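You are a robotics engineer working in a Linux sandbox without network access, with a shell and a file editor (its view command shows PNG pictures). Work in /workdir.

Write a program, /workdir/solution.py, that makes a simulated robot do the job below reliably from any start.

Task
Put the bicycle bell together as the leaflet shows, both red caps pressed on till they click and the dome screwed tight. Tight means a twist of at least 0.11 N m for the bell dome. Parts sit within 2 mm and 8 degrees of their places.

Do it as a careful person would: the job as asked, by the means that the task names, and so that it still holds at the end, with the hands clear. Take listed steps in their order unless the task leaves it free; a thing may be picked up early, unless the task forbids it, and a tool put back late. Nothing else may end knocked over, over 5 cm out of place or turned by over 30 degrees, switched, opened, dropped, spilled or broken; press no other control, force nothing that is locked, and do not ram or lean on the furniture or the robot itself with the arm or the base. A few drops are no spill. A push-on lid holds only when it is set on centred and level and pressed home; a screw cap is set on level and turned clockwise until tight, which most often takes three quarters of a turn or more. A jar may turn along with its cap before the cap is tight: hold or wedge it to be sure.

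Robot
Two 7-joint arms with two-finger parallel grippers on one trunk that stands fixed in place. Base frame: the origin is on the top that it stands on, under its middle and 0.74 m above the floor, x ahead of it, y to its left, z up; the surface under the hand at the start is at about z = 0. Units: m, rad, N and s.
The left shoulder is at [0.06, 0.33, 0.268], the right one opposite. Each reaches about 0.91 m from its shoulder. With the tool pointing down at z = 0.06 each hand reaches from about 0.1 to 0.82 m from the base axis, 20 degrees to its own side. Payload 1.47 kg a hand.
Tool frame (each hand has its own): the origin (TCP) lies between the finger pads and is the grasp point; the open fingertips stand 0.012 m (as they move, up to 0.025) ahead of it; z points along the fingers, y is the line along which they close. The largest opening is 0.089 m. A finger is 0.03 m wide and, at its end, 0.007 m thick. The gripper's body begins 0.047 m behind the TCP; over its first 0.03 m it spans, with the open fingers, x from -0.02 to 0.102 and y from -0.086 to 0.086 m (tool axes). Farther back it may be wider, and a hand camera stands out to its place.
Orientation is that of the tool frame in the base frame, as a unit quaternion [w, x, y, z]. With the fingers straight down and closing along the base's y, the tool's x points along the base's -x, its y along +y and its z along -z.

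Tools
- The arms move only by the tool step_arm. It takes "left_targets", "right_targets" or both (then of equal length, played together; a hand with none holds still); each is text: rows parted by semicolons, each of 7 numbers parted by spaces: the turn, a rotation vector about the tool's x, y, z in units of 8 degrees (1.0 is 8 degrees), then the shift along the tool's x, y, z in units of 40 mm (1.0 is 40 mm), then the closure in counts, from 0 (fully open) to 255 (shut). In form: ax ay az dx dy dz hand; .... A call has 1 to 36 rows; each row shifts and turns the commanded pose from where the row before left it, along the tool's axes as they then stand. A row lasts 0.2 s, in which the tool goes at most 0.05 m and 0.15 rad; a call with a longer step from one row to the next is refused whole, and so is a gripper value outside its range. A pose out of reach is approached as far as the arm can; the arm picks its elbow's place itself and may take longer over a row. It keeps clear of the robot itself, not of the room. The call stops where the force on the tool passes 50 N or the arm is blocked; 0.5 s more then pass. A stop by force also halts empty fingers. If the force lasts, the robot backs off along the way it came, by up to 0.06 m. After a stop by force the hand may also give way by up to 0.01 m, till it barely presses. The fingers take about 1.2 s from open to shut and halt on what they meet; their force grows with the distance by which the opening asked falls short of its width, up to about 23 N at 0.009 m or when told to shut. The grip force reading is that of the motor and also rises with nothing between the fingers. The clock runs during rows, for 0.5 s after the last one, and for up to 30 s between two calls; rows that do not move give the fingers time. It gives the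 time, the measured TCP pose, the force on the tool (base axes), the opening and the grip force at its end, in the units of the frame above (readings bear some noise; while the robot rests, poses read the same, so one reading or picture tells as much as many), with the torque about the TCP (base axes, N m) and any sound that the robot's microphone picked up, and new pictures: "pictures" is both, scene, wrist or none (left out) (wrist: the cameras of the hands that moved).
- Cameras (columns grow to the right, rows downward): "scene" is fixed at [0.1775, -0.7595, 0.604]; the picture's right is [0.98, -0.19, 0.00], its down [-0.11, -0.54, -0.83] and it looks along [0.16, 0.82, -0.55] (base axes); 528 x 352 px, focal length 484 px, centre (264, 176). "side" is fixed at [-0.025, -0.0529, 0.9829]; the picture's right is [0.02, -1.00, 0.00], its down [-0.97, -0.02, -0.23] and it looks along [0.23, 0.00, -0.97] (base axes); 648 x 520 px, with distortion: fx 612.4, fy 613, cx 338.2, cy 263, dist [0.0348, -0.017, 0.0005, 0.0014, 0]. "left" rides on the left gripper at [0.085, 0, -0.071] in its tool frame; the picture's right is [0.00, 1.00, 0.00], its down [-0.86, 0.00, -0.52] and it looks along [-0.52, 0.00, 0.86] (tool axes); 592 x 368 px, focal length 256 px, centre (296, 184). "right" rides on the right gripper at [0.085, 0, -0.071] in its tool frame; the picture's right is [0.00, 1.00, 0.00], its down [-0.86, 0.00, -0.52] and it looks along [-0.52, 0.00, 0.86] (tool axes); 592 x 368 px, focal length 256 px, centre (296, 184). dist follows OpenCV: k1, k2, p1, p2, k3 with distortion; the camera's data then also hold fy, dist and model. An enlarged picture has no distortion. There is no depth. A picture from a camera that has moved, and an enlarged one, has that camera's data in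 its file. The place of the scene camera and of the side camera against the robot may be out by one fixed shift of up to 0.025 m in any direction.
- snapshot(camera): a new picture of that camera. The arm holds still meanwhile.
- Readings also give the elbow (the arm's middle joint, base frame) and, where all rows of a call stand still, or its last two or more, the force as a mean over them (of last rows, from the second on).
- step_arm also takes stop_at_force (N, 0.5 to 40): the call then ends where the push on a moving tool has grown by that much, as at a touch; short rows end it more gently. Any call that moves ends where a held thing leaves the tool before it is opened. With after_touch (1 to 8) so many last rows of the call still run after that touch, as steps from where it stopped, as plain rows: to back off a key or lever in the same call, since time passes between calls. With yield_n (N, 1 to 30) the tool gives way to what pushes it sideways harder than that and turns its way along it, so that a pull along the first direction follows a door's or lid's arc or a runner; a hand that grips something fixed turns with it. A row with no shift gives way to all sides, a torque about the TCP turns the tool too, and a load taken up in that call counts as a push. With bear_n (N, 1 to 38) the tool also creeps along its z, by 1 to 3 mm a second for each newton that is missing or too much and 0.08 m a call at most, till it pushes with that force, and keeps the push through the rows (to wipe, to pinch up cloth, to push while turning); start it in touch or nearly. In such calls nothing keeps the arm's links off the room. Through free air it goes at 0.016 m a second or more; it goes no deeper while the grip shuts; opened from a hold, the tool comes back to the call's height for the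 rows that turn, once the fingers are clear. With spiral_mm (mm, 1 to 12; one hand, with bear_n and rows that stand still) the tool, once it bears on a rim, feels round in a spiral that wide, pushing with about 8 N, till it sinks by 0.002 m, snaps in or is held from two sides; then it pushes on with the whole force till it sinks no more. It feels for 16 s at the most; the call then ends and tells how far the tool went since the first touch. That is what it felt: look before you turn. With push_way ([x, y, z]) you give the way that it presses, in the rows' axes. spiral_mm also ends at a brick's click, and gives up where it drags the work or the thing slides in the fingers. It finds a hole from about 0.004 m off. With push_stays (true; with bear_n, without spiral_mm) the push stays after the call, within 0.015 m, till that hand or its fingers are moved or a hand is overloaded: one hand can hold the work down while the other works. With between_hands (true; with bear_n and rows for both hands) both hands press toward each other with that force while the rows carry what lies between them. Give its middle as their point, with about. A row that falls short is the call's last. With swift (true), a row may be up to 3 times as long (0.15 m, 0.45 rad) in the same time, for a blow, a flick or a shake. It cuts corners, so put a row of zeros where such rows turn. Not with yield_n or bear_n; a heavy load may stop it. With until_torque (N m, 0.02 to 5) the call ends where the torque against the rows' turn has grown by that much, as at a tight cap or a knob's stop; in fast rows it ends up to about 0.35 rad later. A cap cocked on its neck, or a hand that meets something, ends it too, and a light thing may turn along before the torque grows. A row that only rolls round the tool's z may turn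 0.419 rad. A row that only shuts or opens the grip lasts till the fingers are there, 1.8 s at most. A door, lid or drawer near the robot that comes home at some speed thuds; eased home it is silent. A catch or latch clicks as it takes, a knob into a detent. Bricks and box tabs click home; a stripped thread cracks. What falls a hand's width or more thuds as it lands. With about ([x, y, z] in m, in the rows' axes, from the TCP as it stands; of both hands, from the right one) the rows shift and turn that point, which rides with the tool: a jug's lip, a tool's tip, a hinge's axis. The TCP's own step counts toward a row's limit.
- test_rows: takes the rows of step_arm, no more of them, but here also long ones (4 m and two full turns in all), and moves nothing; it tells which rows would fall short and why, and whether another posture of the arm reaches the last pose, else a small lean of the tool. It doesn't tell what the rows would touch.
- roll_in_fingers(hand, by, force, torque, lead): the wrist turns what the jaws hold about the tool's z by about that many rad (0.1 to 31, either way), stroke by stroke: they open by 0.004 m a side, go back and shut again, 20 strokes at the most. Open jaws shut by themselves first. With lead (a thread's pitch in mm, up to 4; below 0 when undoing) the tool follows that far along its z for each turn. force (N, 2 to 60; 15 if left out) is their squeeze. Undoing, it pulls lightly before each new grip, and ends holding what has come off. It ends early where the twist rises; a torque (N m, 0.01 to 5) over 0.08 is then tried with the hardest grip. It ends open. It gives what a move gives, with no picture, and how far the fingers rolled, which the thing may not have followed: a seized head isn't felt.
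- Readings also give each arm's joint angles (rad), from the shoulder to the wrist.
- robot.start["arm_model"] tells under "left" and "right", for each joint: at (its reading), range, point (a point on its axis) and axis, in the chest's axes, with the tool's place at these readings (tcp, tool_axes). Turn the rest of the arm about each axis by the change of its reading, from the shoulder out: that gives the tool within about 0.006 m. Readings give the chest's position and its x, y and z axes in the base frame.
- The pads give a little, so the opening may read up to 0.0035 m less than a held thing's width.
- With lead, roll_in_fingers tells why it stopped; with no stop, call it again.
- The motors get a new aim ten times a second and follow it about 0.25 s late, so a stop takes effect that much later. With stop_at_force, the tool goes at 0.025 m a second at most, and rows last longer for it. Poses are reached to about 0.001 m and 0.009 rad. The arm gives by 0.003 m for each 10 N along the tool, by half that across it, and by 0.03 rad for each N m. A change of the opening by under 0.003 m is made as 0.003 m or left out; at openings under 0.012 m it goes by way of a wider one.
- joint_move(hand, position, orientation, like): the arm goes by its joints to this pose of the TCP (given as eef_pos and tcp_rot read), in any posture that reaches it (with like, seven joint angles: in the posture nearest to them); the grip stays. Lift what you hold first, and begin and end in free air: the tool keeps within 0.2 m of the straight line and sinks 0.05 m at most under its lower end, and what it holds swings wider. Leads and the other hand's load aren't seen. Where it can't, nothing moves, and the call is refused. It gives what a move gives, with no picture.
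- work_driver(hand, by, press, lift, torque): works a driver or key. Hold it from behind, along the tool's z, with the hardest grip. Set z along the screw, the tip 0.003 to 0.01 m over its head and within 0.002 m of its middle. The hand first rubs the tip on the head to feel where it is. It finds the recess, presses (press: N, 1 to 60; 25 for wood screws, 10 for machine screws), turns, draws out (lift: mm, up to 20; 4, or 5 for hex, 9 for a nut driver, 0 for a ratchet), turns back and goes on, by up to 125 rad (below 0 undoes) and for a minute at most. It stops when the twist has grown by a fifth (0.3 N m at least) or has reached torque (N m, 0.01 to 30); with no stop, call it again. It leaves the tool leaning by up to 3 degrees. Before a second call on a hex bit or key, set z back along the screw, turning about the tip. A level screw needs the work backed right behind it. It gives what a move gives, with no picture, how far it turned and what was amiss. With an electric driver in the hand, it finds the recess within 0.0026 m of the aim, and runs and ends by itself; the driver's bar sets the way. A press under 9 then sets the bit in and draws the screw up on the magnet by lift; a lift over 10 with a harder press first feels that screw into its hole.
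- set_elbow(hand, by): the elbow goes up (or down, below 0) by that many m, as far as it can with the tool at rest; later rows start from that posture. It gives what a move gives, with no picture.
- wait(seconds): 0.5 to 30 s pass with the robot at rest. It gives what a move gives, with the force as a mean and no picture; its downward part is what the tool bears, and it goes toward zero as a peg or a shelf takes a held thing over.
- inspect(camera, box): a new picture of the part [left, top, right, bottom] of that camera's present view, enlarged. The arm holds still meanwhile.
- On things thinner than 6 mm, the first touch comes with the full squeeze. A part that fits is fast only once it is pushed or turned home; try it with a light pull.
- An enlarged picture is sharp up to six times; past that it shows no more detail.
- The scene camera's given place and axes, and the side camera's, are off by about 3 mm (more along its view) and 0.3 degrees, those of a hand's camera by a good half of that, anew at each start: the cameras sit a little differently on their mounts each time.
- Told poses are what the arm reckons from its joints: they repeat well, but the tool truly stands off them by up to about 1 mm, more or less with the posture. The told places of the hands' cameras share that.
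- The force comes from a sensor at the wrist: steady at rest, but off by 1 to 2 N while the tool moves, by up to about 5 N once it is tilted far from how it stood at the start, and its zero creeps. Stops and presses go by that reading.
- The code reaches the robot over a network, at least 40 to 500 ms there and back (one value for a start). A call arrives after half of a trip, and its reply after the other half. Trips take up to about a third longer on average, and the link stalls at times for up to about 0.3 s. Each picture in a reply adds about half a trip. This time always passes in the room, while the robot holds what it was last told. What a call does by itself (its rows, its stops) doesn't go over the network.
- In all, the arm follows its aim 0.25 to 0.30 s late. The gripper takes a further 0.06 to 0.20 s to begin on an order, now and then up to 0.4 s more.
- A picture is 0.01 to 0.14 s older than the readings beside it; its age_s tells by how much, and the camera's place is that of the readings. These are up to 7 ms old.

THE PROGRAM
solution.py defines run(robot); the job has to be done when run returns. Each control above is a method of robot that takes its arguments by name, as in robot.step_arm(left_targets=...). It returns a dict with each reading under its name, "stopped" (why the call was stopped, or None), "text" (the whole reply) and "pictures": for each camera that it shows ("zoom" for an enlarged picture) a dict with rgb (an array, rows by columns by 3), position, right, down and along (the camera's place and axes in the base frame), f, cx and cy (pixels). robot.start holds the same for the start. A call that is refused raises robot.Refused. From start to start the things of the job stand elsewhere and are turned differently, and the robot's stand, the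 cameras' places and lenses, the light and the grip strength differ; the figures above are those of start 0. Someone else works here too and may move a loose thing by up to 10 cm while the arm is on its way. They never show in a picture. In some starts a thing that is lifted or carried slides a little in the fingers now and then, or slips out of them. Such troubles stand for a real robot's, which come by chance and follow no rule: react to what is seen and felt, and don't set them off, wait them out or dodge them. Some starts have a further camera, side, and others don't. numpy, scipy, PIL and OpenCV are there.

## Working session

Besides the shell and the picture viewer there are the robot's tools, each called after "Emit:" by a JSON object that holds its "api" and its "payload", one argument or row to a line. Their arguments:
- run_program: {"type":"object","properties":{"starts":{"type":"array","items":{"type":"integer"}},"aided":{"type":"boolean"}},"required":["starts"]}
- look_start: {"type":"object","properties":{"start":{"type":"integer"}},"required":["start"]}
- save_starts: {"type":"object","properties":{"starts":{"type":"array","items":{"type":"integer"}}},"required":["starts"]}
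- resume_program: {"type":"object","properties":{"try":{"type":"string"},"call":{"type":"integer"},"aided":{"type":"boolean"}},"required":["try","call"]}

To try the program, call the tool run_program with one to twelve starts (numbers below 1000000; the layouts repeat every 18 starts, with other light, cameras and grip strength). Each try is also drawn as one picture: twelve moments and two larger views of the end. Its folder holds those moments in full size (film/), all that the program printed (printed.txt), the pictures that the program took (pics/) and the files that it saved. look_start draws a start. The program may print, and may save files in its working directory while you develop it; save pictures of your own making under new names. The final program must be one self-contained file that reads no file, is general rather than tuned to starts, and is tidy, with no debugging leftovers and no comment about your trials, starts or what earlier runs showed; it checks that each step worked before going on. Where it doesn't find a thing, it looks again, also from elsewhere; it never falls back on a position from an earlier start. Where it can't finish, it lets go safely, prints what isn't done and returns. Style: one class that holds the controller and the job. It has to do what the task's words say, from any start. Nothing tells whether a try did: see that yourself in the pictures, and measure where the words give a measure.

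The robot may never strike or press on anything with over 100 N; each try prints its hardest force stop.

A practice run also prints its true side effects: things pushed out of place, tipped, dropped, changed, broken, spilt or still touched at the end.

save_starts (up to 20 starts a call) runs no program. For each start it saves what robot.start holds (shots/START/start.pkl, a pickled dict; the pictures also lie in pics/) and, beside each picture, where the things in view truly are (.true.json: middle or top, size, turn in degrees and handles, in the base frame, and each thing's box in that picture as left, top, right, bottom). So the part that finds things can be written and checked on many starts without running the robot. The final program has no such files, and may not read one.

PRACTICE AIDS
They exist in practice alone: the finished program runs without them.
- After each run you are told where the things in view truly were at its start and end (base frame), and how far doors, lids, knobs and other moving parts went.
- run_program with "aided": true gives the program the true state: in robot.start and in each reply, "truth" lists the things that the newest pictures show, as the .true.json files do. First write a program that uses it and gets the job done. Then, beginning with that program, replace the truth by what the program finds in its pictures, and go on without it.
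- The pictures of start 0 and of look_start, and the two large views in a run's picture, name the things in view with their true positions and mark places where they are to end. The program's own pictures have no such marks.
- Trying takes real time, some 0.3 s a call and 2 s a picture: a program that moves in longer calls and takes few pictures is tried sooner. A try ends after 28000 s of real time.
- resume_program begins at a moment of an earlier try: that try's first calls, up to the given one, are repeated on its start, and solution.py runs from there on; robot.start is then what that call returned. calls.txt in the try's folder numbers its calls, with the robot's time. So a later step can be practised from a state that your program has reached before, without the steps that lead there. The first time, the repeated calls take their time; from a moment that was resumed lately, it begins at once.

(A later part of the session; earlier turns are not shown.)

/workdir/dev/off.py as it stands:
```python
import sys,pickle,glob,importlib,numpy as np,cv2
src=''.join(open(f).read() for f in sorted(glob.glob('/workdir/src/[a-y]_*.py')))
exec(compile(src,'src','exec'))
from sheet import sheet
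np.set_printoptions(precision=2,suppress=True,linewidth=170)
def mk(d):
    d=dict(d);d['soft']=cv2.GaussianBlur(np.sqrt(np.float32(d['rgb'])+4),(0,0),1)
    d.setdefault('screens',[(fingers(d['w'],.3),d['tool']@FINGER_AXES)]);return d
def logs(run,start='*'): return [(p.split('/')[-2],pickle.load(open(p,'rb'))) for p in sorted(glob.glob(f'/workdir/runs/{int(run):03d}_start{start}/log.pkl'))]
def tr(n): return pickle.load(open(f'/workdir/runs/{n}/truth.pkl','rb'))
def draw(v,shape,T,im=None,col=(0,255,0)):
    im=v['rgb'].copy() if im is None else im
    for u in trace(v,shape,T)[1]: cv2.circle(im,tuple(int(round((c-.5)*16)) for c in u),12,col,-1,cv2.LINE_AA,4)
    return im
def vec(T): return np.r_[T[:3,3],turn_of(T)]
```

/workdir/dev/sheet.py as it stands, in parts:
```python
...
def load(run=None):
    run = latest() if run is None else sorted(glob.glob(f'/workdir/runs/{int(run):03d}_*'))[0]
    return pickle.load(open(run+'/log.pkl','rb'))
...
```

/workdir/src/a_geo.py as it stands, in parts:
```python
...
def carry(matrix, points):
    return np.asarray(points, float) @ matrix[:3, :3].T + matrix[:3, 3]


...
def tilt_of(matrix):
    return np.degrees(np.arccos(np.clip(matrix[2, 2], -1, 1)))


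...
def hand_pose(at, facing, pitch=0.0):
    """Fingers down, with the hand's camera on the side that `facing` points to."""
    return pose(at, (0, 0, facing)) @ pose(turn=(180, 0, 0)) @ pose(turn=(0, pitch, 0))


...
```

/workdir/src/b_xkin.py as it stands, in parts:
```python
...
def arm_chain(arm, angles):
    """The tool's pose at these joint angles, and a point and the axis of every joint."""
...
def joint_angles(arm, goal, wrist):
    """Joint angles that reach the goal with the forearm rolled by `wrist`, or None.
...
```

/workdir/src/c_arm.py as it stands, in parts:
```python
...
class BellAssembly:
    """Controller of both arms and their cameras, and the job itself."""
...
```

```bash
cd /workdir/runs; grep -H "table\|SEATED\|hardest" 022_*/trace.txt | cut -c1-200; echo; cut -c1-260 022_start0/trace.txt | sed -n '/== place cap/,$p' | head -70
```

```text
022_start0/trace.txt:table [-500, 500, np.float64(-818.7), np.float64(79.79999999999995)]
022_start0/trace.txt:table [-500, 500, np.float64(-818.7), np.float64(79.79999999999995), np.float64(-78.90000000000003), np.float64(540.5999999999999)]
022_start0/trace.txt:SEATED lever [-0.16 -0.39  0.09] [ 0.4 -1.6 -0.7] 0.87
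022_start0/trace.txt:SEATED gear [-0.76  1.05  0.74] [ 0.   0.2 -0.1] 0.73
022_start0/trace.txt:SEATED rotor [-0.14  0.67  0.74] [-0.1  0.2  0.1] 0.87
022_start0/trace.txt:SEATED ring [-0.26  0.29 -0.49] [-2.9  0.2  0. ] 0.84
022_start0/trace.txt:SEATED ring [-0.15 -0.21 -0.24] [-0.1  0.1  0. ] 0.94
022_start1/trace.txt:table [-500, 500, np.float64(-819.3), np.float64(79.19999999999999)]
022_start1/trace.txt:table [-500, 500, np.float64(-819.3), np.float64(79.19999999999999), np.float64(-79.19999999999999), np.float64(543.3)]
022_start1/trace.txt:SEATED lever [-0.42 -0.06  0.82] [-0.8  0.7  0.8] 0.8
022_start1/trace.txt:SEATED gear [-0.44 -0.91  0.26] [-0.  -0.  -0.6] 0.81
022_start1/trace.txt:SEATED rotor [0.13 0.13 0.81] [-0.1 -0.3 -0.2] 0.9
022_start1/trace.txt:SEATED ring [-0.7   0.36  0.03] [-2.1 -0.7 -0. ] 0.83
022_start1/trace.txt:SEATED ring [ 0.16 -0.38 -0.67] [-0.2  0.1  0. ] 0.94
022_start1/trace.txt:SEATED cap [ 1.8   0.27 -0.23] [-0.1  0.1  0. ] 0.92
022_start1/trace.txt:SEATED cap [-0.09 -0.08 -0.32] [-0.2  0.  -0. ] 0.97
022_start1/trace.txt:SEATED dome [0.   0.4  0.96] [ 0.8 -0.9  0. ] 0.75
022_start10/trace.txt:table [-500, 500, np.float64(-819.5999999999999), np.float64(78.90000000000003)]
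022_start10/trace.txt:table [-500, 500, np.float64(-819.5999999999999), np.float64(78.90000000000003), np.float64(-78.90000000000003), np.float64(819.5999999999999)]
022_start13/trace.txt:table [-500, 500, np.float64(-819.3), np.float64(79.19999999999999)]
022_start13/trace.txt:table [-500, 500, np.float64(-819.3), np.float64(79.19999999999999), np.float64(-79.0), np.float64(819.5)]
022_start13/trace.txt:SEATED lever [-0.23 -0.46  0.21] [ 2.5 -2.3 -1.3] 0.8
022_start13/trace.txt:SEATED gear [0.38 0.62 0.57] [ 0.2 -0.  -4.5] 0.72
022_start13/trace.txt:SEATED rotor [0.23 0.22 0.67] [ 0.1 -0.   0.1] 0.86
022_start13/trace.txt:SEATED ring [ 0.3  -0.5  -1.12] [-2.5  0.3 -0. ] 0.82
022_start13/trace.txt:SEATED ring [ 0.32  0.42 -0.22] [-0.4 -0.2 -0. ] 0.92
022_start13/trace.txt:SEATED cap [ 0.13 -0.66  0.66] [-0.3  0.1  0. ] 0.98
022_start13/trace.txt:SEATED cap [ 0.37 -0.17  0.21] [-0.2 -0.1 -0. ] 0.9
022_start15/trace.txt:table [-500, 500, np.float64(-819.2), np.float64(79.30000000000001)]
022_start15/trace.txt:table [-500, 500, np.float64(-819.2), np.float64(79.30000000000001), np.float64(-79.09999999999997), np.float64(639.4000000000001)]
022_start15/trace.txt:SEATED lever [-0.2  -0.13  0.47] [ 0.4 -2.7  0.6] 0.8
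022_start15/trace.txt:SEATED gear [-0.38 -1.42  1.14] [ 0.7 -0.1 10.8] 0.79
022_start15/trace.txt:SEATED rotor [0.29 0.6  0.59] [-0.2 -0.6  1.5] 0.88
022_start15/trace.txt:SEATED ring [ 0.37 -0.08 -1.13] [-1.9 -0.2 -0. ] 0.95
022_start15/trace.txt:SEATED ring [-0.03 -0.21  0.04] [0.3 0.1 0. ] 0.94
022_start15/trace.txt:SEATED cap [ 0.17 -0.46  0.5 ] [ 0.2 -0.1 -0. ] 0.93
022_start15/trace.txt:SEATED cap [-0.19  0.   -0.43] [0.5 0.1 0. ] 0.93
022_start15/trace.txt:SEATED dome [0.26 0.07 0.99] [-1.3 -1.2 -0. ] 0.74
022_start4/trace.txt:table [-500, 500, np.float64(-819.5999999999999), np.float64(78.90000000000003)]
022_start4/trace.txt:table [-500, 500, np.float64(-819.5999999999999), np.float64(78.90000000000003), np.float64(-79.09999999999997), np.float64(541.9000000000001)]
022_start4/trace.txt:SEATED lever [-0.39  0.    0.83] [ 2.8 -2.5 -2.1] 0.81
022_start4/trace.txt:SEATED gear [-0.09  1.14  2.2 ] [-0.3 -0.2  1. ] 0.72
022_start4/trace.txt:SEATED rotor [-0.14  0.18  0.4 ] [-0.3  0.  -0.3] 0.87
022_start4/trace.txt:SEATED ring [-0.25  0.08 -0.81] [-2.4  0.8 -0. ] 0.84
022_start4/trace.txt:SEATED ring [ 0.44 -0.06  0.32] [-0.6 -0.2 -0. ] 0.91

== place cap [  -6.72    0.08   20.72 -126.39 -126.22   -1.46]
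275 move r [ 170.  -170.8  190. ] -6 err [ 0.8 -0.1 -0.2] F [ 0.8 -0.2 -0.2] Tz 0.01 w 10.1  
276 move r [ 250.  -170.8  270. ] -6 err [0.1 0.1 0.4] F [ 0.6 -0.3 -0. ] Tz 0.01 w 10.1  
   refused right [ 234. -107.  270.] 90 0 it found no way there; nothing moved
   refused right [ 284. -107.  290.] 90 0 it found no way there; nothing moved
   refused right [ 334. -107.  300.] 90 0 it found no way there; nothing moved
   refused right [ 284. -107.  330.] 90 0 it found no way there; nothing moved
   refused right [ 384. -107.  320.] 90 0 it found no way there; nothing moved
   refused right [ 434. -107.  370.] 90 0 it found no way there; nothing moved
280 move r [ 380.  -170.8  420. ] -6 err [-6.6  0.7  8.8] F [ 0.2 -0.2 -0.3] Tz 0.01 w 10.1 [ 175   -9 -142   78  174  -95 -141] FAIL right hand out of reach, approached as far as the arm can: row 7 (row 7: joint 1, 5, 6 at its end (1 is at the shoulder); shor
   refused right [ 234. -107.  270.] 90 0 it found no way there; nothing moved
   refused right [ 284. -107.  290.] 90 0 it found no way there; nothing moved
   refused right [ 334. -107.  300.] 90 0 it found no way there; nothing moved
   refused right [ 284. -107.  330.] 90 0 it found no way there; nothing moved
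   refused right [ 384. -107.  320.] 90 0 it found no way there; nothing moved
   refused right [ 434. -107.  370.] 90 0 it found no way there; nothing moved
   refused right [ 300. -370.  520.] 0 0 it found no way there; nothing moved
   refused right [ 350. -370.  540.] 0 0 it found no way there; nothing moved
   refused right [ 400. -370.  550.] 0 0 it found no way there; nothing moved
   refused right [ 350. -370.  580.] 0 0 it found no way there; nothing moved
   refused right [ 450. -370.  570.] 0 0 it found no way there; nothing moved
284 move r [ 380.  -170.8  420. ] -6 err [-5.6  1.2  8.4] F [ 0.4 -0.2 -0.1] Tz 0.01 w 10.1 [ 175  -10 -141   77  174  -95 -141] FAIL right hand out of reach, approached as far as the arm can: row 1 (row 1: joint 1, 5, 6 at its end (1 is at the shoulder); shor
   refused right [ 300. -370.  520.] 0 0 it found no way there; nothing moved
   refused right [ 350. -370.  540.] 0 0 it found no way there; nothing moved
   refused right [ 400. -370.  550.] 0 0 it found no way there; nothing moved
   refused right [ 350. -370.  580.] 0 0 it found no way there; nothing moved
   refused right [ 450. -370.  570.] 0 0 it found no way there; nothing moved
287 swing r [174.  -67.5 270. ] 90 err [-0.  -0.1  0.5] F [0.4 0.5 0.3] Tz 0.02 w 10.1 [ 157  -32  -63  121  149  -77 -164]  
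   no reach right 150 [234. -37. 116.] 90
   no reach right 150 [234. -37. 116.] 90
289 move r [250.  -67.5 270. ] 90 err [0.1 0.4 0.3] F [0.3 0.2 0.4] Tz 0.01 w 10.1  
   refused right [ 234. -107.  270.] 90 -150 it found no way there; nothing moved
   refused right [ 284. -107.  290.] 90 -150 it found no way there; nothing moved
   refused right [ 334. -107.  300.] 90 -150 it found no way there; nothing moved
   refused right [ 284. -107.  330.] 90 -150 it found no way there; nothing moved
   refused right [ 384. -107.  320.] 90 -150 it found no way there; nothing moved
291 move r [380.  -67.5 420. ] 90 err [  1.2 -85.   92. ] F [ 0.1  0.1 -0.1] Tz 0.02 w 10.1 [ 165  -45  -73  100  136  -95 -175] FAIL right hand out of reach, approached as far as the arm can: row 3 (row 3: joint 6, 7 at its end (1 is at the shoulder); short b
   refused right [ 234. -107.  270.] 90 -150 it found no way there; nothing moved
   refused right [ 284. -107.  290.] 90 -150 it found no way there; nothing moved
   refused right [ 334. -107.  300.] 90 -150 it found no way there; nothing moved
   refused right [ 284. -107.  330.] 90 -150 it found no way there; nothing moved
   refused right [ 384. -107.  320.] 90 -150 it found no way there; nothing moved
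   refused right [ 300. -370.  520.] 0 0 it found no way there; nothing moved
   refused right [ 350. -370.  540.] 0 0 it found no way there; nothing moved
   refused right [ 400. -370.  550.] 0 0 it found no way there; nothing moved
   refused right [ 350. -370.  580.] 0 0 it found no way there; nothing moved
   refused right [ 450. -370.  570.] 0 0 it found no way there; nothing moved
294 move r [380.  -67.2 420. ] 90 err [ -0.2 -84.3  90.9] F [ 0.4  0.2 -0.2] Tz 0.02 w 10.1 [ 165  -45  -73  100  136  -95 -175] FAIL right hand out of reach, approached as far as the arm can: row 1 (row 1: joint 6, 7 at its end (1 is at the shoulder); short b
   refused right [ 300. -370.  520.] 0 0 it found no way there; nothing moved
   refused right [ 350. -370.  540.] 0 0 it found no way there; nothing moved
   refused right [ 400. -370.  550.] 0 0 it found no way there; nothing moved
   refused right [ 350. -370.  580.] 0 0 it found no way there; nothing moved
   refused right [ 450. -370.  570.] 0 0 it found no way there; nothing moved
Traceback (most recent call last):
  File "solution.py", line 1126, in run
    Dbg(Proxy(robot)).run()
    ~~~~~~~~~~~~~~~~~~~~~^^
  File "solution.py", line 1061, in run
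    self.place(name, seat, wrist)
    ~~~~~~~~~~^^^^^^^^^^^^^^^^^^^
  File "solution.py", line 1115, in place
    P('== place', name, vec(self.held[1])); return super().place(name, *a)
                                                   ~~~~~~~~~~~~~^^^^^^^^^^
  File "solution.py", line 1025, in place
    raise Hitch(f"the hand cannot bring the {name} to the bell")
<run_path>.Hitch: the hand cannot bring the cap to the bell
```

```bash
cd /workdir/runs; cut -c1-230 022_start4/trace.txt | sed -n '/== pick cap/,/Traceback/p' ; echo; cut -c1-230 022_start10/trace.txt | sed -n '/== pick lever/,/Traceback/p'; echo; cut -c1-230 022_start13/trace.txt | sed -n '/== pick dome/,/Traceback/p'
```

```text
== pick cap
   plans 92 0.6s [(5.4, 'r', 150, 150, 144, -15), (7.2, 'r', 150, 150, 120, -15), (7.7, 'r', 150, 150, 168, -15)]
220 move r [235.4 -82.8 140. ] 90 err [-0.  -0.2  0. ] F [-0.4  0.1 -0. ] Tz 0.01 w 22.4  
221 move r [235.4 -82.8 190. ] 90 err [0.2 0.  0.2] F [-0.4  0.1  0.4] Tz 0.01 w 22.4  
228 swing r [ 174.4 -243.   190. ] 54 err [-0.1 -0.2  0.4] F [0.  0.6 0.3] Tz -0.01 w 22.4 [ 127  -47  -56  150  150  -78 -137]  
229 move r [ 174.4 -243.   145. ] 54 err [0.3 0.2 0.5] F [0.3 0.5 0.1] Tz 0.00 w 18.5  
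231 move r [ 114.6 -223.3   82.8] 54 err [-0.1  0.8 -0.2] F [0.2 0.5 0.3] Tz 0.00 w 18.5  
   cross_sight cap v[60, 61] at [ 115.9  -220.41   26.23] yaw -0.0 tilt 0.2 q 0.93 d [ 1.13  2.6   0.25  0.   -0.12 -0.  ]
233 move r [ 115.7 -220.7   67. ] 54 err [ 0.4  0.5 -0.5] F [0.4 0.4 0.3] Tz 0.00 w 18.5  
235 move r [ 115.7 -220.7   47. ] 54 err [ 0.  -0.1 -0.2] F [0.4 0.4 0.2] Tz 0.00 w 18.5  
236 move r [ 115.7 -220.7   47.1] 54 err [-0.  -0.2 -0. ] F [0.1 0.6 0.2] Tz 0.00 w 9.9  
238 move r [ 115.7 -220.7   67. ] 54 err [ 0.1  0.1 -0.4] F [0.3 0.6 0.5] Tz -0.01 w 9.9  
   fit cap v[62] at [ 116.47 -220.24   46.75] yaw 143.9 tilt 0.3 q 0.84 d [ 0.13 -0.22  0.33 -0.21 -0.01  0.  ]
240 move r [ 174.4 -243.   145. ] 54 err [0.2 0.6 0.3] F [0.1 0.5 0.5] Tz 0.00 w 9.9  
== place cap [   5.83   -0.     19.7   119.03 -119.33  -15.87]
242 move r [ 174.4 -243.   190. ] 54 err [-0.2  0.2 -0.2] F [-0.1  0.5  0.4] Tz 0.00 w 9.9  
245 swing r [175.6 -15.3 210.6] -90 err [-0.3 -0.4 -0.3] F [-0.2  0.3 -0.6] Tz 0.00 w 9.9 [147 -27 -63 129 151 -52  10]  
246 move r [175.6 -15.3 210.6] -90 err [-0.1 -0.4 -0.3] F [-0.1  0.4 -0.6] Tz 0.00 w 9.9  
248 move r [235.6 -44.4 141.6] -90 err [ 0.1 -0.2  0.3] F [-0.1  0.4 -0.9] Tz 0.01 w 9.9  
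   fit cap v[65] at [235.24 -45.32 120.58] yaw 0.2 tilt 0.4 q 0.90 d [ 0.01 -0.02  0.01  0.01 -0.03 -0.  ]
   cross_sight stand v[63, 64] at [234.89 -60.52  71.81] yaw 0.0 tilt 0.1 q 0.87 d [-0.69 -0.18  0.74  0.05  0.07 -0.01]
   sight rotor v[63] at [234.65 -60.53  91.31] yaw -0.3 tilt 1.2 q 0.80 d [-0.22 -0.1  -0.01 -0.7   1.   23.65]
250 move r [234.7 -44.5 123.3] -90 err [ 0.2 -0.4 -0.1] F [-0.3  0.3 -0.6] Tz 0.00 w 9.9  
253 move r [234.7 -44.5 115.8] -90 err [-0.5 -0.3 -0.7] F [-2.1  0.2 -2.8] Tz 0.00 w 9.9  
   fit cap v[66] at [234.58 -44.85  95.73] yaw 0.3 tilt 0.4 q 0.84 d [-0.    0.09 -0.06 -0.06  0.14 -0.  ]
255 move r [234.7 -44.3 114.4] -90 err [-1.1 -0.1 -1.4] F [-2.8  0.4 -5.3] Tz 0.00 w 9.9  
256 move r [234.9 -44.1 112.9] -90 err [-1.7 -0.1 -2.3] F [-3.3  0.6 -7.4] Tz -0.01 w 9.9  
258 move r [234.8 -44.  111.4] -90 err [-1.7 -0.5 -3.1] F [-3.5  0.6 -9.3] Tz 0.00 w 9.9  
260 move r [234.6 -43.8 109.9] -90 err [-2. -1. -4.] F [ -3.3   0.8 -12.8] Tz 0.00 w 9.9  
261 move r [234.2 -43.9 108.3] -90 err [-2.7 -1.  -5.2] F [ -3.2   0.1 -16.1] Tz 0.01 w 9.9  
263 move r [234.1 -44.  106.9] -90 err [-3.3 -1.  -6.5] F [ -3.3   0.  -19.1] Tz 0.01 w 9.7  
265 move r [234.1 -44.3 105.4] -90 err [-3.9 -1.  -7.8] F [ -4.9   0.  -21. ] Tz 0.00 w 9.7  
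266 move r [233.9 -44.5 103.8] -90 err [-4.5 -1.  -9. ] F [ -5.2   0.4 -26.4] Tz 0.00 w 9.7  
268 move r [233.9 -44.8 102.4] -90 err [ -5.1  -1.1 -10.2] F [ -5.    0.8 -29.4] Tz -0.01 w 9.7  
270 move r [233.9 -45.2 100.8] -90 err [ -5.9  -0.9 -11.6] F [ -7.    1.2 -33.9] Tz -0.01 w 9.7  
271 move r [234.1 -45.6  99.4] -90 err [ -6.6  -0.7 -12.7] F [ -6.9   1.4 -36.8] Tz -0.02 w 9.7  
274 move r [234.9 -44.5 116.3] -90 err [-0.1  0.1  0.4] F [-2.   0.1 -0.6] Tz 0.01 w 9.7  
Traceback (most recent call last):

== pick lever
   plans 5 0.1s [(3.7, 'l', 0, 150, 0, 0), (3.8, 'l', 150, 150, 0, 0), (5.7, 'l', 150, 150, 0, 0)]
40 swing l [235.6 542.7 190. ] 92 err [ 0.1 -0.8  0.1] F [ 0.1  0.  -0.2] Tz 0.00 w 0.0 [-50 -38  -1 156   0  62  42]  
41 move l [235.6 542.7 145. ] 92 err [-0.6 -0.1  0.4] F [-0.   0.2 -0.2] Tz 0.00 w 15.9  
44 move l [233.4 612.6  86. ] 92 err [-0.2 -0.1  0. ] F [ 0.4  0.1 -0. ] Tz 0.00 w 15.9  
   cross_sight lever v[24, 25] at [252.3  612.22  25.92] yaw 2.0 tilt 0.2 q 0.76 d [ 0.56 -0.93  1.23 -0.06  0.22  0.21]
46 move l [234.  611.6  71.3] 92 err [-0.1 -0.   0.2] F [-0.   0.1  0.1] Tz 0.00 w 15.9  
48 move l [234.  611.6  51.3] 92 err [ 0.  -0.4 -0. ] F [-0.2  0.1 -1.5] Tz -0.01 w 15.9  
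50 move l [234.1 611.6  51.3] 92 err [-0.1 -0.5  0.1] F [0.2 0.  0.1] Tz 0.00 w 4.3  
52 move l [234.  611.6  71.3] 92 err [ 0.2 -0.3  4. ] F [-0.1  0.1  0.1] Tz -0.01 w 0.0 [-52  -8  -7 157  -2  31  35] FAIL  stopped in row 6 (left hand): the held thing left the tool; the commanded pose is now the measured one
Traceback (most recent call last):

== pick dome
   plans 85 1.2s [(5.0, 'l', 150, 0, 24, 0), (5.3, 'l', 150, 150, 312, 0), (5.4, 'l', 150, 150, 288, 0)]
340 move l [235.1 467.8 190. ] 90 err [ 0.1 -0.2 -0.7] F [ 0.2 -0.2 -0.4] Tz -0.01 w 17.7  
341 swing l [195.7 450.4 190. ] 67 err [ 0.3 -0.2 -0.3] F [ 0.6 -0.5 -0.5] Tz 0.00 w 17.7 [  29  -42  -43  150  150  -67 -106]  
343 move l [195.7 450.4 145. ] 67 err [-0.4 -0.1  0.2] F [ 0.4 -0.4 -0.5] Tz 0.00 w 68.1  
346 move l [131.  456.3  57.4] 67 err [-0.5  0.   0.4] F [ 0.  -0.7 -0.3] Tz -0.01 w 68.1  
   cross_sight dome v[77, 78] at [130.54 455.73  -0.51] yaw 0.0 tilt 1.6 q 0.87 d [ 0.64 -1.2   2.5  -1.26  0.42 -0.  ]
348 move l [130.5 455.7  55.9] 67 err [-0.2  0.1 -0.4] F [ 0.3 -0.2 -0.1] Tz 0.00 w 68.1  
350 move l [130.5 455.7  23.9] 67 err [ 0.   0.2 -0.4] F [ 0.7 -0.1 -0.6] Tz 0.00 w 68.1  
352 move l [130.6 455.8  24. ] 67 err [-0.1  0.1 -0.3] F [ 0.6 -0.2 -0.8] Tz 0.00 w 57.2  
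355 move l [130.5 455.7  43.9] 67 err [-0.4 -0.2 -0.1] F [ 0.7 -0.1  0.2] Tz 0.00 w 57.2  
   fit dome v[79] at [130.23 455.44  19.1 ] yaw 23.9 tilt 0.4 q 0.75 d [-0.22 -0.26 -0.11 -0.18  0.46 -0.  ]
357 move l [195.7 450.4 145. ] 67 err [ -6.2 -18.5  13.3] F [ 0.5 -0.3 -0.5] Tz 0.00 w 15.6 [  28  -41  -48  159  144  -58 -103] FAIL  heard: thud stopped in row 6 (left hand): the held thing left the tool; the commanded pose is n
== place dome [ -0.15  -0.01  24.92 167.34  66.18   0.42]
358 move l [176. 452. 140.] 67 err [-0.7 -0.3  0.2] F [ 0.5 -0.6 -0.6] Tz -0.01 w 0.0  
359 move l [176. 452. 190.] 67 err [-0.6 -0.5 -0.2] F [ 0.2  0.  -0.2] Tz -0.01 w 0.0  
361 move l [250.  451.9 270. ] 67 err [ 0.1  0.2 -0. ] F [ 0.8 -0.6 -0.7] Tz 0.01 w 0.0  
365 swing l [172.3 513.5 270. ] 43 err [-0.4 -0.4  0.2] F [ 0.4 -0.9 -0.5] Tz 0.00 w 0.0 [-57 -55  -1 152  -1  83 -14]  
367 move l [172.3 513.5 200. ] 43 err [ 0.3 -0.2 -0.1] F [ 0.3 -0.8 -0.3] Tz -0.01 w 0.0  
370 move l [235.2 490.2 151. ] 43 err [-0.5  0.2 -0.2] F [ 0.7 -0.7 -0.6] Tz 0.00 w 0.0  
Traceback (most recent call last):
```

```bash
cd /workdir/dev; cat > k1.py <<'E'
from off import *
class R: pass
def bot(n):
    r=R(); r.start=pickle.load(open(f'/workdir/shots/{n}/start.pkl','rb')); return BellAssembly(r)
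b=bot(0)
def show(h,A,wa,B,wb,say):
    arm=b.arms[h]; qa=joint_angles(arm,A,wa) if not isinstance(wa,list) else np.array(wa,float); qb=joint_angles(arm,B,wb)
    print(say,qa.round(),qb.round())
    A=arm_chain(arm,qa)[0]
    for t in np.linspace(0,1,7):
        T,pts,_=arm_chain(arm,qa+t*(qb-qa)); p=T[:3,3]; d=B[:3,3]-A[:3,3]; s=np.clip((p-A[:3,3])@d/(d@d),0,1)
        print('   ',p.round(),'dev',round(np.linalg.norm(p-A[:3,3]-s*d)),'tilt',round(180-tilt_of(T)),'elbow',pts[3].round(), 'cam',carry(T,(100,0,-70)).round())
if __name__=='__main__':
    print(b.arms['right']['range'])
    show('right',hand_pose((250,-170.8,270),-6),150,hand_pose((234,-107,270),90),0,'refused')
    show('right',hand_pose((250,-170.8,270),-6),150,hand_pose((434,-107,370),90),0,'refused')
    show('left',hand_pose((250,452,270),67),150,hand_pose((172,513,270),43),0,'ok')
    show('left',hand_pose((250,-59,270),90),-150,hand_pose((244,-178,270),6),0,'ok')
    show('left',hand_pose((300,370,520),0),0,hand_pose((112,41,270),82),-150,'ok')
E
python3 k1.py; grep -h "swing r\|refused" ../runs/022_start{0,4,1}/trace.txt ../runs/020_start{0,4}/trace.txt | grep -B1 -- "swing.* -\?1[45][0-9]  *-[0-9]*  *-\?[0-9]*\]" | cut -c1-170 | head -60
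```

```text
[[-175.  175.]
 [-116.  118.]
 [-175.  175.]
 [  -3.  181.]
 [-175.  175.]
 [ -95.  178.]
 [-175.  175.]]
refused [123. -38. -53. 128. 150. -79. -91.] [ 52. -39.  -0. 144.   0.  75. -38.]
    [ 250. -171.  270.] dev 0 tilt 0 elbow [ 179. -437.  519.] cam [ 349. -181.  340.]
    [375. -97. 305.] dev 143 tilt 37 elbow [ 149. -458.  522.] cam [ 430. -145.  402.]
    [430. -25. 412.] dev 256 tilt 67 elbow [ 114. -471.  525.] cam [457. -95. 509.]
    [385.  38. 494.] dev 307 tilt 80 elbow [  77. -477.  527.] cam [406. -28. 595.]
    [292.  70. 473.] dev 276 tilt 68 elbow [  40. -474.  528.] cam [311.  40. 590.]
    [233.  28. 365.] dev 165 tilt 39 elbow [   4. -463.  529.] cam [240.  63. 482.]
    [ 234. -107.  270.] dev 0 tilt 0 elbow [ -29. -444.  529.] cam [234.  -7. 340.]
refused [123. -38. -53. 128. 150. -79. -91.] [ 31.  -8.   0. 102.   0.  86. -59.]
    [ 250. -171.  270.] dev 0 tilt 0 elbow [ 179. -437.  519.] cam [ 349. -181.  340.]
    [413. -96. 342.] dev 25 tilt 42 elbow [ 133. -441.  535.] cam [ 456. -148.  444.]
    [499. -38. 492.] dev 155 tilt 74 elbow [  94. -428.  547.] cam [ 498. -106.  593.]
    [485.  29. 591.] dev 265 tilt 85 elbow [  67. -404.  556.] cam [466. -32. 695.]
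    [443.  77. 565.] dev 268 tilt 70 elbow [  54. -375.  562.] cam [419.  52. 682.]
    [430.  37. 456.] dev 168 tilt 38 elbow [  56. -346.  565.] cam [410.  76. 569.]
    [ 434. -107.  370.] dev 0 tilt 0 elbow [  70. -324.  566.] cam [434.  -7. 440.]
ok [ 48. -42. -48. 132. 150. -80. -99.] [-59. -55.   0. 152.   0.  84. -16.]
    [250. 452. 270.] dev 0 tilt 0 elbow [-24. 481. 511.] cam [289. 544. 340.]
    [341. 573. 303.] dev 155 tilt 39 elbow [-74. 446. 507.] cam [308. 639. 401.]
    [386. 645. 418.] dev 278 tilt 70 elbow [-110.  396.  503.] cam [312. 685. 507.]
    [401. 622. 508.] dev 329 tilt 84 elbow [-129.  334.  499.] cam [324. 659. 596.]
    [397. 559. 486.] dev 282 tilt 72 elbow [-125.  267.  493.] cam [355. 597. 594.]
    [333. 526. 370.] dev 150 tilt 40 elbow [-98. 203. 486.] cam [356. 568. 482.]
    [172. 513. 270.] dev 0 tilt 0 elbow [-50. 150. 479.] cam [245. 581. 340.]
ok [ -76.  -33.  116.   83. -150.  -82.  -51.] [70. 12.  0. 95.  0. 73. 76.]
    [250. -59. 270.] dev 0 tilt 0 elbow [ 63. 143. 500.] cam [250.  41. 340.]
    [ 199. -218.  394.] dev 137 tilt 45 elbow [ 19. 193. 529.] cam [ 157. -105.  375.]
    [ 186. -275.  595.] dev 344 tilt 82 elbow [ 12. 247. 550.] cam [  90. -216.  546.]
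    [ 271. -245.  713.] dev 449 tilt 97 elbow [ 36. 284. 561.] cam [ 152. -229.  736.]
    [ 383. -222.  642.] dev 400 tilt 78 elbow [ 72. 290. 563.] cam [ 324. -213.  749.]
    [ 381. -217.  444.] dev 225 tilt 41 elbow [ 99. 265. 556.] cam [ 421. -209.  559.]
    [ 244. -178.  270.] dev 0 tilt 0 elbow [ 99. 223. 543.] cam [ 343. -167.  340.]
ok [ -9. -31.   0.  95.   0. 116.  -9.] [ -13.  -32.   66.  119. -150.  -77.  -56.]
    [300. 370. 520.] dev 0 tilt 0 elbow [-45. 313. 546.] cam [400. 370. 590.]
    [418. 402. 593.] dev 142 tilt 41 elbow [-45. 301. 545.] cam [478. 334. 674.]
    [497. 293. 705.] dev 281 tilt 79 elbow [-46. 290. 544.] cam [495. 173. 728.]
    [488.  63. 717.] dev 409 tilt 100 elbow [-49. 280. 541.] cam [427. -22. 654.]
    [ 376. -124.  570.] dev 403 tilt 86 elbow [-53. 269. 537.] cam [298. -99. 480.]
    [ 222. -121.  365.] dev 218 tilt 48 elbow [-58. 260. 533.] cam [181.  -9. 338.]
    [112.  41. 270.] dev 0 tilt 0 elbow [-64. 253. 527.] cam [126. 140. 340.]
140 swing r [ 235.2 -129.6  203.4] 90 err [-0.5  0.2  0.1] F [ 0.4  0.2 -0.3] Tz 0.00 w 11.9 [ 48 -42   0 156   0  65 -42]  
166 swing r [ 275.6 -188.3  270. ] 174 err [ 0. -0.  0.] F [0.  0.4 0.3] Tz 0.00 w 21.2 [ -51  -36   56  126 -151  -78   -1]  
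184 swing r [234.1  32.3 203.9] -90 err [-1.2 -0.2  0.2] F [-0.3  0.1 -0.1] Tz 0.00 w 14.0 [ -68  -31  113  101 -150  -69  -54]  
211 swing r [ 267.4 -255.7  270. ] 162 err [-0.2  0.5  0.4] F [ 0.1  0.3 -0.4] Tz 0.00 w 22.0 [ 96 -39 -46 133 152 -78  81]  
--
   refused right [ 450. -370.  570.] 0 0 it found no way there; nothing moved
238 swing r [ 295.2 -112.2  270. ] 90 err [ 0.4 -0.5 -0. ] F [-0.   0.1 -0.1] Tz 0.01 w 13.3 [142 -27 -76 113 153 -76 164]  
260 swing r [  89.5 -170.8  190. ] -6 err [ 0.1 -0.5  0.2] F [ 0.3 -0.  -0.1] Tz 0.01 w 22.3 [146 -45 -39 153 151 -68 -46]  
--
   refused right [ 450. -370.  570.] 0 0 it found no way there; nothing moved
287 swing r [174.  -67.5 270. ] 90 err [-0.  -0.1  0.5] F [0.4 0.5 0.3] Tz 0.02 w 10.1 [ 157  -32  -63  121  149  -77 -164]  
--
120 swing r [ 235.1 -130.9  201.5] 90 err [-0.5  0.2  0.5] F [-0.4  0.1 -0.1] Tz 0.00 w 12.1 [ 49 -42   0 157   0  65 -41]  
142 swing r [ 239.8 -179.   270. ] 174 err [-0.3 -0.7 -0.2] F [-0.4 -0.4  0.1] Tz 0.01 w 20.9 [ -40  -39   50  131 -151  -79    2]  
159 swing r [235.6  33.  204.1] -90 err [-0.2 -0.2  0. ] F [ 0.6 -0.4  0.3] Tz 0.00 w 14.1 [ -69  -31  113  100 -149  -70  -54]  
182 swing r [ 234.8 -247.1  270. ] 162 err [0.2 0.2 0.3] F [-0.3 -0.3  0.1] Tz 0.01 w 22.0 [100 -45 -41 138 153 -81  92]  
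--
   refused right [ 450. -370.  570.] 0 0 it found no way there; nothing moved
206 swing r [ 295.  -113.1  270. ] 90 err [-0.2 -0.3  0.3] F [-0.5  0.3  0.2] Tz 0.01 w 13.2 [141 -27 -76 113 153 -76 164]  
228 swing r [ 174.4 -243.   190. ] 54 err [-0.1 -0.2  0.4] F [0.  0.6 0.3] Tz -0.01 w 22.4 [ 127  -47  -56  150  150  -78 -137]  
245 swing r [175.6 -15.3 210.6] -90 err [-0.3 -0.4 -0.3] F [-0.2  0.3 -0.6] Tz 0.00 w 9.9 [147 -27 -63 129 151 -52  10]  
--
183 swing r [ 340. -200.  340.] 0 err [ 0.1 -0.2  0.4] F [-0.5  0.4 -0.5] Tz -0.01 w 88.7 [ 18 -43   8 137   1  74  24]  
190 swing r [ 284.  -255.8  270. ] 162 err [-0.2 -0.  -0.3] F [-0.   0.2 -0.1] Tz -0.02 w 24.1 [ 96 -37 -49 130 152 -78  77]  
--
   refused right [ 450. -370.  570.] 0 0 it found no way there; nothing moved
215 swing r [ 294.8 -112.3  270. ] 90 err [ 0.2 -0.   0.2] F [0.7 0.1 0.3] Tz -0.02 w 13.6 [141 -27 -76 113 153 -75 164]  
238 swing r [ 123.5 -177.5  190. ] 18 err [0.3 0.2 0.2] F [ 0.  -0.  -0.1] Tz -0.01 w 21.8 [135 -45 -39 153 151 -68 -81]  
--
   refused right [ 450. -370.  570.] 0 0 it found no way there; nothing moved
263 swing r [175.1 -67.8 270. ] 90 err [ 0.1 -0.5 -0.4] F [ 0.5 -0.3 -0.7] Tz -0.02 w 9.9 [ 157  -34  -63  121  149  -78 -165]  
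299 swing r [ 249.1 -167.3  270. ] -174 err [ 0.2 -0.3  0.3] F [0.4 0.4 0.2] Tz -0.01 w 17.7 [ -41  -36   53  128 -151  -78   -7]  
316 swing r [ 235.1 -153.1  210.2] 90 err [-0.2  0.3 -0.4] F [0.2 0.  0.1] Tz -0.01 w 9.5 [ -36  -34   58  135 -149  -68   94]  
--
122 swing r [ 234.7 -130.2  203.2] 90 err [ 0.5 -0.3  0.3] F [0.4 0.1 0.3] Tz 0.00 w 11.9 [ 49 -41   0 156   0  65 -42]  
153 swing r [ 275.3 -188.8  270. ] 174 err [ 0.2 -0.2  0.1] F [-0.1  0.1 -0.2] Tz 0.00 w 21.2 [ -51  -36   55  126 -150  -78   -2]  
171 swing r [233.9  32.3 203.9] -90 err [-0.5 -0.3 -0.4] F [-0.1 -0.1  0.2] Tz 0.00 w 14.0 [ -68  -31  112  101 -150  -69  -54]  
198 swing r [ 251.1 -283.8  270. ] 138 err [ 0.5 -0.3  0.2] F [ 0.1  0.4 -0.2] Tz 0.01 w 22.0 [ 89 -44 -41 137 153 -81 103]  
--
   refused right [ 450. -370.  570.] 0 0
219 swing r [ 294.9 -112.6  270. ] 90 err [ 0.3 -0.2 -0.4] F [0.3 0.2 0.4] Tz 0.00 w 14.0 [142 -27 -76 113 153 -76 164]  
241 swing r [  97.4 -146.   190. ] -30 err [ 0.2 -0.2  0.5] F [ 0.  -0.6  0. ] Tz 0.00 w 22.0 [146 -39 -43 149 151 -65 -27]  
--
   refused right [ 450. -370.  570.] 0 0
263 swing r [174.8 -67.2 270. ] 90 err [ 0.  -0.1 -0.4] F [ 0.5 -0.3 -0.3] Tz 0.01 w 10.1 [ 158  -34  -64  120  149  -78 -165]  
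296 swing r [ 100.6 -181.8  190. ] 18 err [ 0.2  0.1 -0.1] F [ 0.2 -0.1 -0.2] Tz 0.03 w 18.0 [150 -58 -53 150 151 -74 -76]  
--
120 swing r [295.8 -40.  203.5] 90 err [-0.2  0.3 -0.4] F [-0.4  0.2  0.1] Tz 0.00 w 12.1 [ 50 -17   0 139   1  58 -39]  
143 swing r [ 240.  -178.9  270. ] 174 err [ 0.1 -0.6  0.5] F [-0.5 -0.6  0.1] Tz 0.00 w 20.9 [ -41  -40   49  131 -150  -79    1]  
159 swing r [235.5  32.3 203.2] -90 err [-0.4 -0.5 -0.3] F [ 0.3 -0.4  0.3] Tz 0.01 w 14.1 [ -69  -31  113  101 -150  -69  -54]  
--
   refused right [ 162. -178.  290.] -42 150
183 swing r [ 261.8 -178.2  320. ] -42 err [ 0.2  0.5 -0.2] F [0.7 0.1 0.4] Tz 0.01 w 21.6 [109 -23 -41 122 151 -84 -61]  
```

```bash
cd /workdir/runs; cut -c1-200 022_start1/trace.txt | sed -n '/== pick dome/,$p' | grep -v "w 6[56]" | head -75; echo; cut -c1-200 022_start15/trace.txt | sed -n '/== place dome/,$p' | grep -v "w 6[56]"| head -14
```

```text
== pick dome
   plans 37 0.5s [(4.4, 'l', 0, 0, 336, 0), (4.8, 'r', -150, -150, 264, 0), (4.9, 'r', 0, 0, 72, 0)]
339 move r [235.3 -83.3 190. ] 90 err [-0.8 -0.4  0. ] F [-0.  -0.  -0.1] Tz -0.02 w 18.0  
340 move r [250.  -83.3 270. ] 90 err [-0.4 -0.  -0.3] F [ 0.2  0.  -0. ] Tz -0.01 w 18.0  
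345 swing r [ 300. -370.  520.] 0 err [-0.5 -0.1 -0.2] F [ 0.  -0.3  0.4] Tz -0.01 w 18.0 [ -8 -31  -1  95   0 116  -9]  
347 swing l [195.5  -4.4 190. ] -161 err [ 0.2 -0.2  0.1] F [ 0.2 -0.   0.2] Tz 0.00 w 21.8 [ 68 -19   0 142   1  56 -94]  
349 move l [195.5  -4.4 145. ] -161 err [-0.4  0.4  0.1] F [0.2 0.1 0.4] Tz -0.01 w 68.3  
352 move l [128.6 -27.9  56.7] -161 err [-0.1 -0.3 -0.1] F [-0.2  0.2  0.2] Tz 0.00 w 68.3  
   cross_sight dome v[77, 78] at [130.23 -26.86  -0.44] yaw -0.0 tilt 1.5 q 0.78 d [ 2.07  1.5   3.33  0.93 -1.93  0.  ]
353 move l [130.2 -26.9  56. ] -161 err [ 0.4 -0.2  0.3] F [-0.1 -0.1  0.3] Tz 0.00 w 68.3  
356 move l [130.2 -26.9  24. ] -161 err [0.4 0.2 0.3] F [ 0.2 -0.2  0.3] Tz 0.00 w 68.3  
358 move l [130.2 -26.9  24. ] -161 err [ 0.3  0.2 -0. ] F [ 0.2  0.2 -0.3] Tz -0.01 w 57.1  
360 move l [130.2 -26.9  44. ] -161 err [0.3 0.4 0.1] F [ 0.1 -0.1  0.7] Tz -0.01 w 57.1  
   fit dome v[79] at [130.55 -26.57  19.17] yaw -24.1 tilt 0.7 q 0.69 d [-0.04  0.26 -0.23  0.04 -0.72  0.  ]
362 move l [195.5  -4.4 145. ] -161 err [-0.1  0.4  0.1] F [-0.1 -0.1  0.4] Tz 0.00 w 57.1  
== place dome [ -0.52  -0.07  24.67 -65.7  166.79   0.71]
364 move l [195.5  -4.4 190. ] -161 err [-0.1  0.7 -0. ] F [-0.1 -0.1  0.7] Tz 0.00 w 57.1  
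365 swing l [286.3 -12.9 200.3] -137 err [-0.6 -0.   0.6] F [0.1 0.1 0.4] Tz -0.01 w 57.1 [ 60  -9  -4 131   0  58 -81]  
366 move l [286.3 -12.9 200.3] -137 err [-0.3  0.7  0.3] F [0.1 0.1 0.5] Tz -0.01 w 57.1  
368 move l [235.1 -60.7 151.3] -137 err [0.2 0.2 0.4] F [-0.  -0.2  0.8] Tz -0.01 w 57.1  
   fit dome v[82] at [234.94 -60.03 126.72] yaw -0.0 tilt 0.1 q 0.70 d [-0.04  0.03 -0.    0.11  0.17  0.  ]
   cross_sight stand v[80, 81] at [234.96 -59.96  71.17] yaw 0.0 tilt 0.0 q 0.71 d [-0.24  0.36 -0.48 -0.03  0.03 -0.06]
371 move l [234.9 -60.3 131.8] -137 err [ 0.  -0.5  0. ] F [ 0.1 -0.1  0.6] Tz 0.00 w 57.1  
377 move l [234.9 -60.3 104.3] -137 err [-0.2 -0.  -1.5] F [0.1 0.2 0.1] Tz 0.00 w 57.1 [ 63   3   2 135   1  42 -72] FAIL  stopped in row 29 (left hand): touch
   fit dome v[83] at [235.22 -59.69  80.84] yaw -0.1 tilt 0.5 q 0.72 d [ 0.01 -0.01 -0.2   0.1  -0.57 -0.  ]
381 move l [234.7 -59.7 105.8] 133 err [-0.3 -0.3  0.1] F [-0.1  0.1  0.2] Tz -0.02 w 57.1  
387 move l [235.1 -59.9 104.4] -137 err [-0.3 -0.1 -0.2] F [0.  0.  0.1] Tz -0.01 w 57.1  
391 move l [235.1 -59.9 104.4] 133 err [-0.3 -0.1 -0.1] F [-0.  -0.3 -0. ] Tz -0.02 w 57.1  
397 move l [235.1 -59.9 104.2] -137 err [-0.1 -0.  -0.1] F [0.1 0.1 0.1] Tz -0.02 w 57.1  
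402 move l [235.1 -59.9 104.2] 133 err [-0.1 -0.  -0. ] F [-0.  -0.3  0.2] Tz 0.00 w 57.1  
408 move l [235.1 -59.9 104. ] -137 err [-0.1 -0.2 -0.1] F [-0.1  0.1 -0. ] Tz -0.01 w 57.1  
413 move l [235.  -59.9 104. ] 133 err [-0.2 -0.   0.1] F [0.  0.3 0.1] Tz -0.01 w 57.1  
419 move l [235.  -59.9 103.8] -137 err [ 0.  -0.3  0.3] F [-0.1  0.  -0.1] Tz -0.01 w 57.1  
423 move l [235.1 -59.9 103.8] 133 err [-0.1 -0.   0.4] F [-0.1  0.2  0.1] Tz -0.02 w 57.1  
429 move l [235.  -59.9 103.6] -137 err [-0.5 -0.  -0.5] F [-0.3 -0.4  0. ] Tz -0.02 w 57.1  
433 move l [235.1 -59.9 103.6] 133 err [-0.2  0.  -0.4] F [ 0.1 -0.1 -0. ] Tz -0.01 w 57.1  
439 move l [235.1 -59.8 103.4] -137 err [-0.2  0.  -0.3] F [ 0.1 -0.4  0. ] Tz -0.01 w 57.1  
443 move l [235.1 -59.9 103.4] 133 err [-0.2  0.  -0. ] F [-0.3  0.2  0.2] Tz 0.00 w 57.1  
449 move l [235.1 -59.9 103.2] -137 err [-0.3 -0.1  0.1] F [ 0.1 -0.1 -0.3] Tz -0.02 w 57.1  
453 move l [235.1 -59.9 103.2] 133 err [-0.2  0.1  0.3] F [-0.1  0.4  0. ] Tz -0.02 w 57.1  
460 move l [235.1 -59.9 103. ] -137 err [-0.1 -0.1  0.2] F [ 0.2 -0.9  0.1] Tz -0.01 w 57.1  
465 move l [235.1 -59.9 103. ] 133 err [-0.   0.   0.2] F [-0.6  0.2  0.2] Tz 0.00 w 57.1  
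472 move l [235.3 -59.9 102.8] -137 err [-0.7  0.1  0. ] F [ 0.1 -0.3 -0.2] Tz -0.01 w 57.1  
476 move l [235.2 -59.9 102.8] 133 err [-0.6 -0.   0.2] F [-2.7 -1.7  0.3] Tz 0.02 w 57.1  
482 move l [235.2 -60.2 102.6] -137 err [-0.7  0.2 -0.1] F [-1.8  2.  -1.2] Tz -0.03 w 57.1  
486 move l [235.3 -60.2 102.6] 133 err [-0.3  0.1  0.1] F [-0.5 -0.6 -0.4] Tz 0.01 w 57.1  
492 move l [235.2 -60.3 102.4] -137 err [ 0.1  0.5 -0.2] F [-0.1 -0.2 -0.1] Tz -0.01 w 57.1  
496 move l [235.2 -60.3 102.4] 133 err [ 0.5  0.2 -0.1] F [-0.2  0.1 -0.2] Tz -0.02 w 57.1  
502 move l [235.3 -60.4 102.2] -137 err [-0.3  0.4  0.1] F [-0.  -0.3 -0.2] Tz -0.01 w 57.1  
506 move l [235.3 -60.3 102.2] 133 err [0.3 0.1 0.2] F [-0.2  0.1 -0.2] Tz -0.01 w 57.1  
513 move l [235.3 -60.3 102. ] -137 err [-0.1  0.3  0.4] F [-0.3  0.  -0.2] Tz 0.00 w 57.1  
517 move l [235.3 -60.3 102. ] 133 err [ 0.2 -0.   0.5] F [-0.5  0.1  0.1] Tz -0.03 w 57.1  
523 move l [235.3 -60.3 101.8] -137 err [-0.1  0.4 -0.2] F [ 0.1 -0.  -0.2] Tz -0.02 w 57.1  
527 move l [235.3 -60.4 101.8] 133 err [ 0.4 -0.1 -0. ] F [-0.1  0.1 -0.3] Tz 0.01 w 57.1  
533 move l [235.4 -60.4 101.6] -137 err [-0.2  0.6  0.3] F [-0.2 -0.3 -0.3] Tz -0.01 w 57.1  
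536 move l [235.3 -60.4 101.6] 133 err [0.5 0.1 0.5] F [-0.4  0.2  0.2] Tz -0.08 w 57.1 [  31    4   35  136   -4   41 -138] FAIL  stopped in row 11 (left hand): the torque grew by the amount asked; t
538 move l [235.3 -60.4 101.6] 149 err [0.4 0.3 0.5] F [-0.8 -0.5  0.1] Tz 0.09 w 57.1  
540 move l [235.3 -60.4 101.6] 145 err [0.7 0.3 0.1] F [-0.5 -0.6  2.1] Tz 0.08 w 56.8  
541 move l [235.3 -60.4 101.6] 141 err [ 0.2  0.2 -0.1] F [-0.3 -0.7  0.6] Tz 0.13 w 56.8  
542 move l [235.3 -60.4 101.6] 137 err [ 0.2  0.2 -0.1] F [-0.6 -0.4  0.6] Tz 0.15 w 56.8  
544 move l [235.3 -60.4 101.6] 136 err [ 0.1  0.1 -0.4] F [-0.6 -0.7  0.1] Tz 0.16 w 56.8  
545 move l [235.3 -60.4 101.6] 134 err [ 0.1  0.1 -0.4] F [-0.8 -0.3  0.2] Tz 0.18 w 56.8  
546 move l [235.3 -60.4 101.6] 133 err [ 0.1  0.1 -0.4] F [-0.8 -0.3  0.2] Tz 0.19 w 56.8  
554 move l [235.4 -60.4 101.4] -137 err [-0.1  0.4  0.1] F [-1.9  2.  -0.9] Tz -0.02 w 56.8  
555 move l [235.4 -60.4 101.4] -141 err [-0.1  0.5  0.1] F [-1.6  2.7 -1. ] Tz 0.18 w 56.8  
556 move l [235.4 -60.4 101.4] -142 err [0.2 0.4 0.1] F [-1.1  2.7 -0.8] Tz 0.33 w 56.4  
557 move l [235.4 -60.4 101.4] -142 err [-0.1 -0.3 -0.2] F [-0.2 -0.1 -0.1] Tz 0.00 w 67.7  
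560 move l [235.4 -60.4 147.4] -142 err [ 0.1 -0.1 -0.2] F [-0.1 -0.4  0.2] Tz 0.01 w 67.7  
   sight dome v[84] at [234.96 -59.56  77.93] yaw -0.0 tilt 1.2 q 0.75 d [ 0.    0.4   0.96  0.78 -0.95  0.  ]
SEATED dome [0.   0.4  0.96] [ 0.8 -0.9  0. ] 0.75
561 move l [235.4 -60.4 190. ] -142 err [ 0.2  0.  -0.3] F [-0.4 -0.   0.5] Tz 0.00 w 67.7  
563 swing l [300. 370. 520.] 0 err [-0.3 -0.1 -0.3] F [0.4 0.3 0.1] Tz 0.00 w 67.7 [ -8 -31  -1  95   0 116  -9]  

== place dome [ -0.98   0.08  25.04 -65.81 166.85  -1.62]
372 move l [350.8 108.8 190. ] -65 err [-0.4  0.5  0. ] F [0.  0.2 1.1] Tz -0.03 w 56.4  
375 swing l [285.1  88.  200.6] -137 err [0.1 0.6 0.2] F [ 0.2 -0.4  0.4] Tz -0.03 w 56.4 [ 49 -27  -2 147   0  59 -90]  
376 move l [285.1  88.  200.6] -137 err [-0.2  0.4  0.2] F [ 0.1 -0.3  0.5] Tz -0.04 w 56.4  
378 move l [234.2  40.  151.6] -137 err [0.6 0.2 0.5] F [ 0.1 -0.1  0.3] Tz -0.02 w 56.4  
   fit dome v[93] at [234.38  40.02 126.21] yaw 0.1 tilt 0.3 q 0.70 d [ 0.09  0.   -0.09 -0.16 -0.1   0.  ]
   cross_sight stand v[91, 92] at [234.8   40.45  71.76] yaw 0.1 tilt 0.0 q 0.67 d [ 0.08  0.21  0.23  0.04 -0.   -0.16]
381 move l [234.2  40.2 132.9] -137 err [-0.2  0.4  0.1] F [-0.  -0.3  0.8] Tz -0.02 w 56.4  
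387 move l [234.2  40.2 105.4] -137 err [ 0.1  0.1 -1.5] F [ 0.3 -0.3  0.5] Tz -0.02 w 55.9 [ 53 -14   6 154   4  39 -81] FAIL  stopped in row 28 (left hand): touch
   fit dome v[94] at [234.8   40.22  81.78] yaw 0.2 tilt 1.5 q 0.66 d [ 0.04  0.    0.02  1.06 -1.34 -0.  ]
391 move l [234.5  41.  106.9] 133 err [-0.2  0.3  0.2] F [ 0.1  0.4 -0. ] Tz -0.02 w 55.9  
397 move l [234.8  40.4 105. ] -137 err [-0.4 -0.1  0.3] F [ 0.1 -0.   0.3] Tz -0.04 w 56.4  
401 move l [234.8  40.4 105. ] 133 err [-0.4  0.1  0.5] F [-0.1 -0.5  0.5] Tz -0.04 w 56.4  
408 move l [234.7  40.4 104.8] -137 err [-0.1 -0.3 -0. ] F [ 0.4 -0.1  0.3] Tz -0.03 w 56.4  
```

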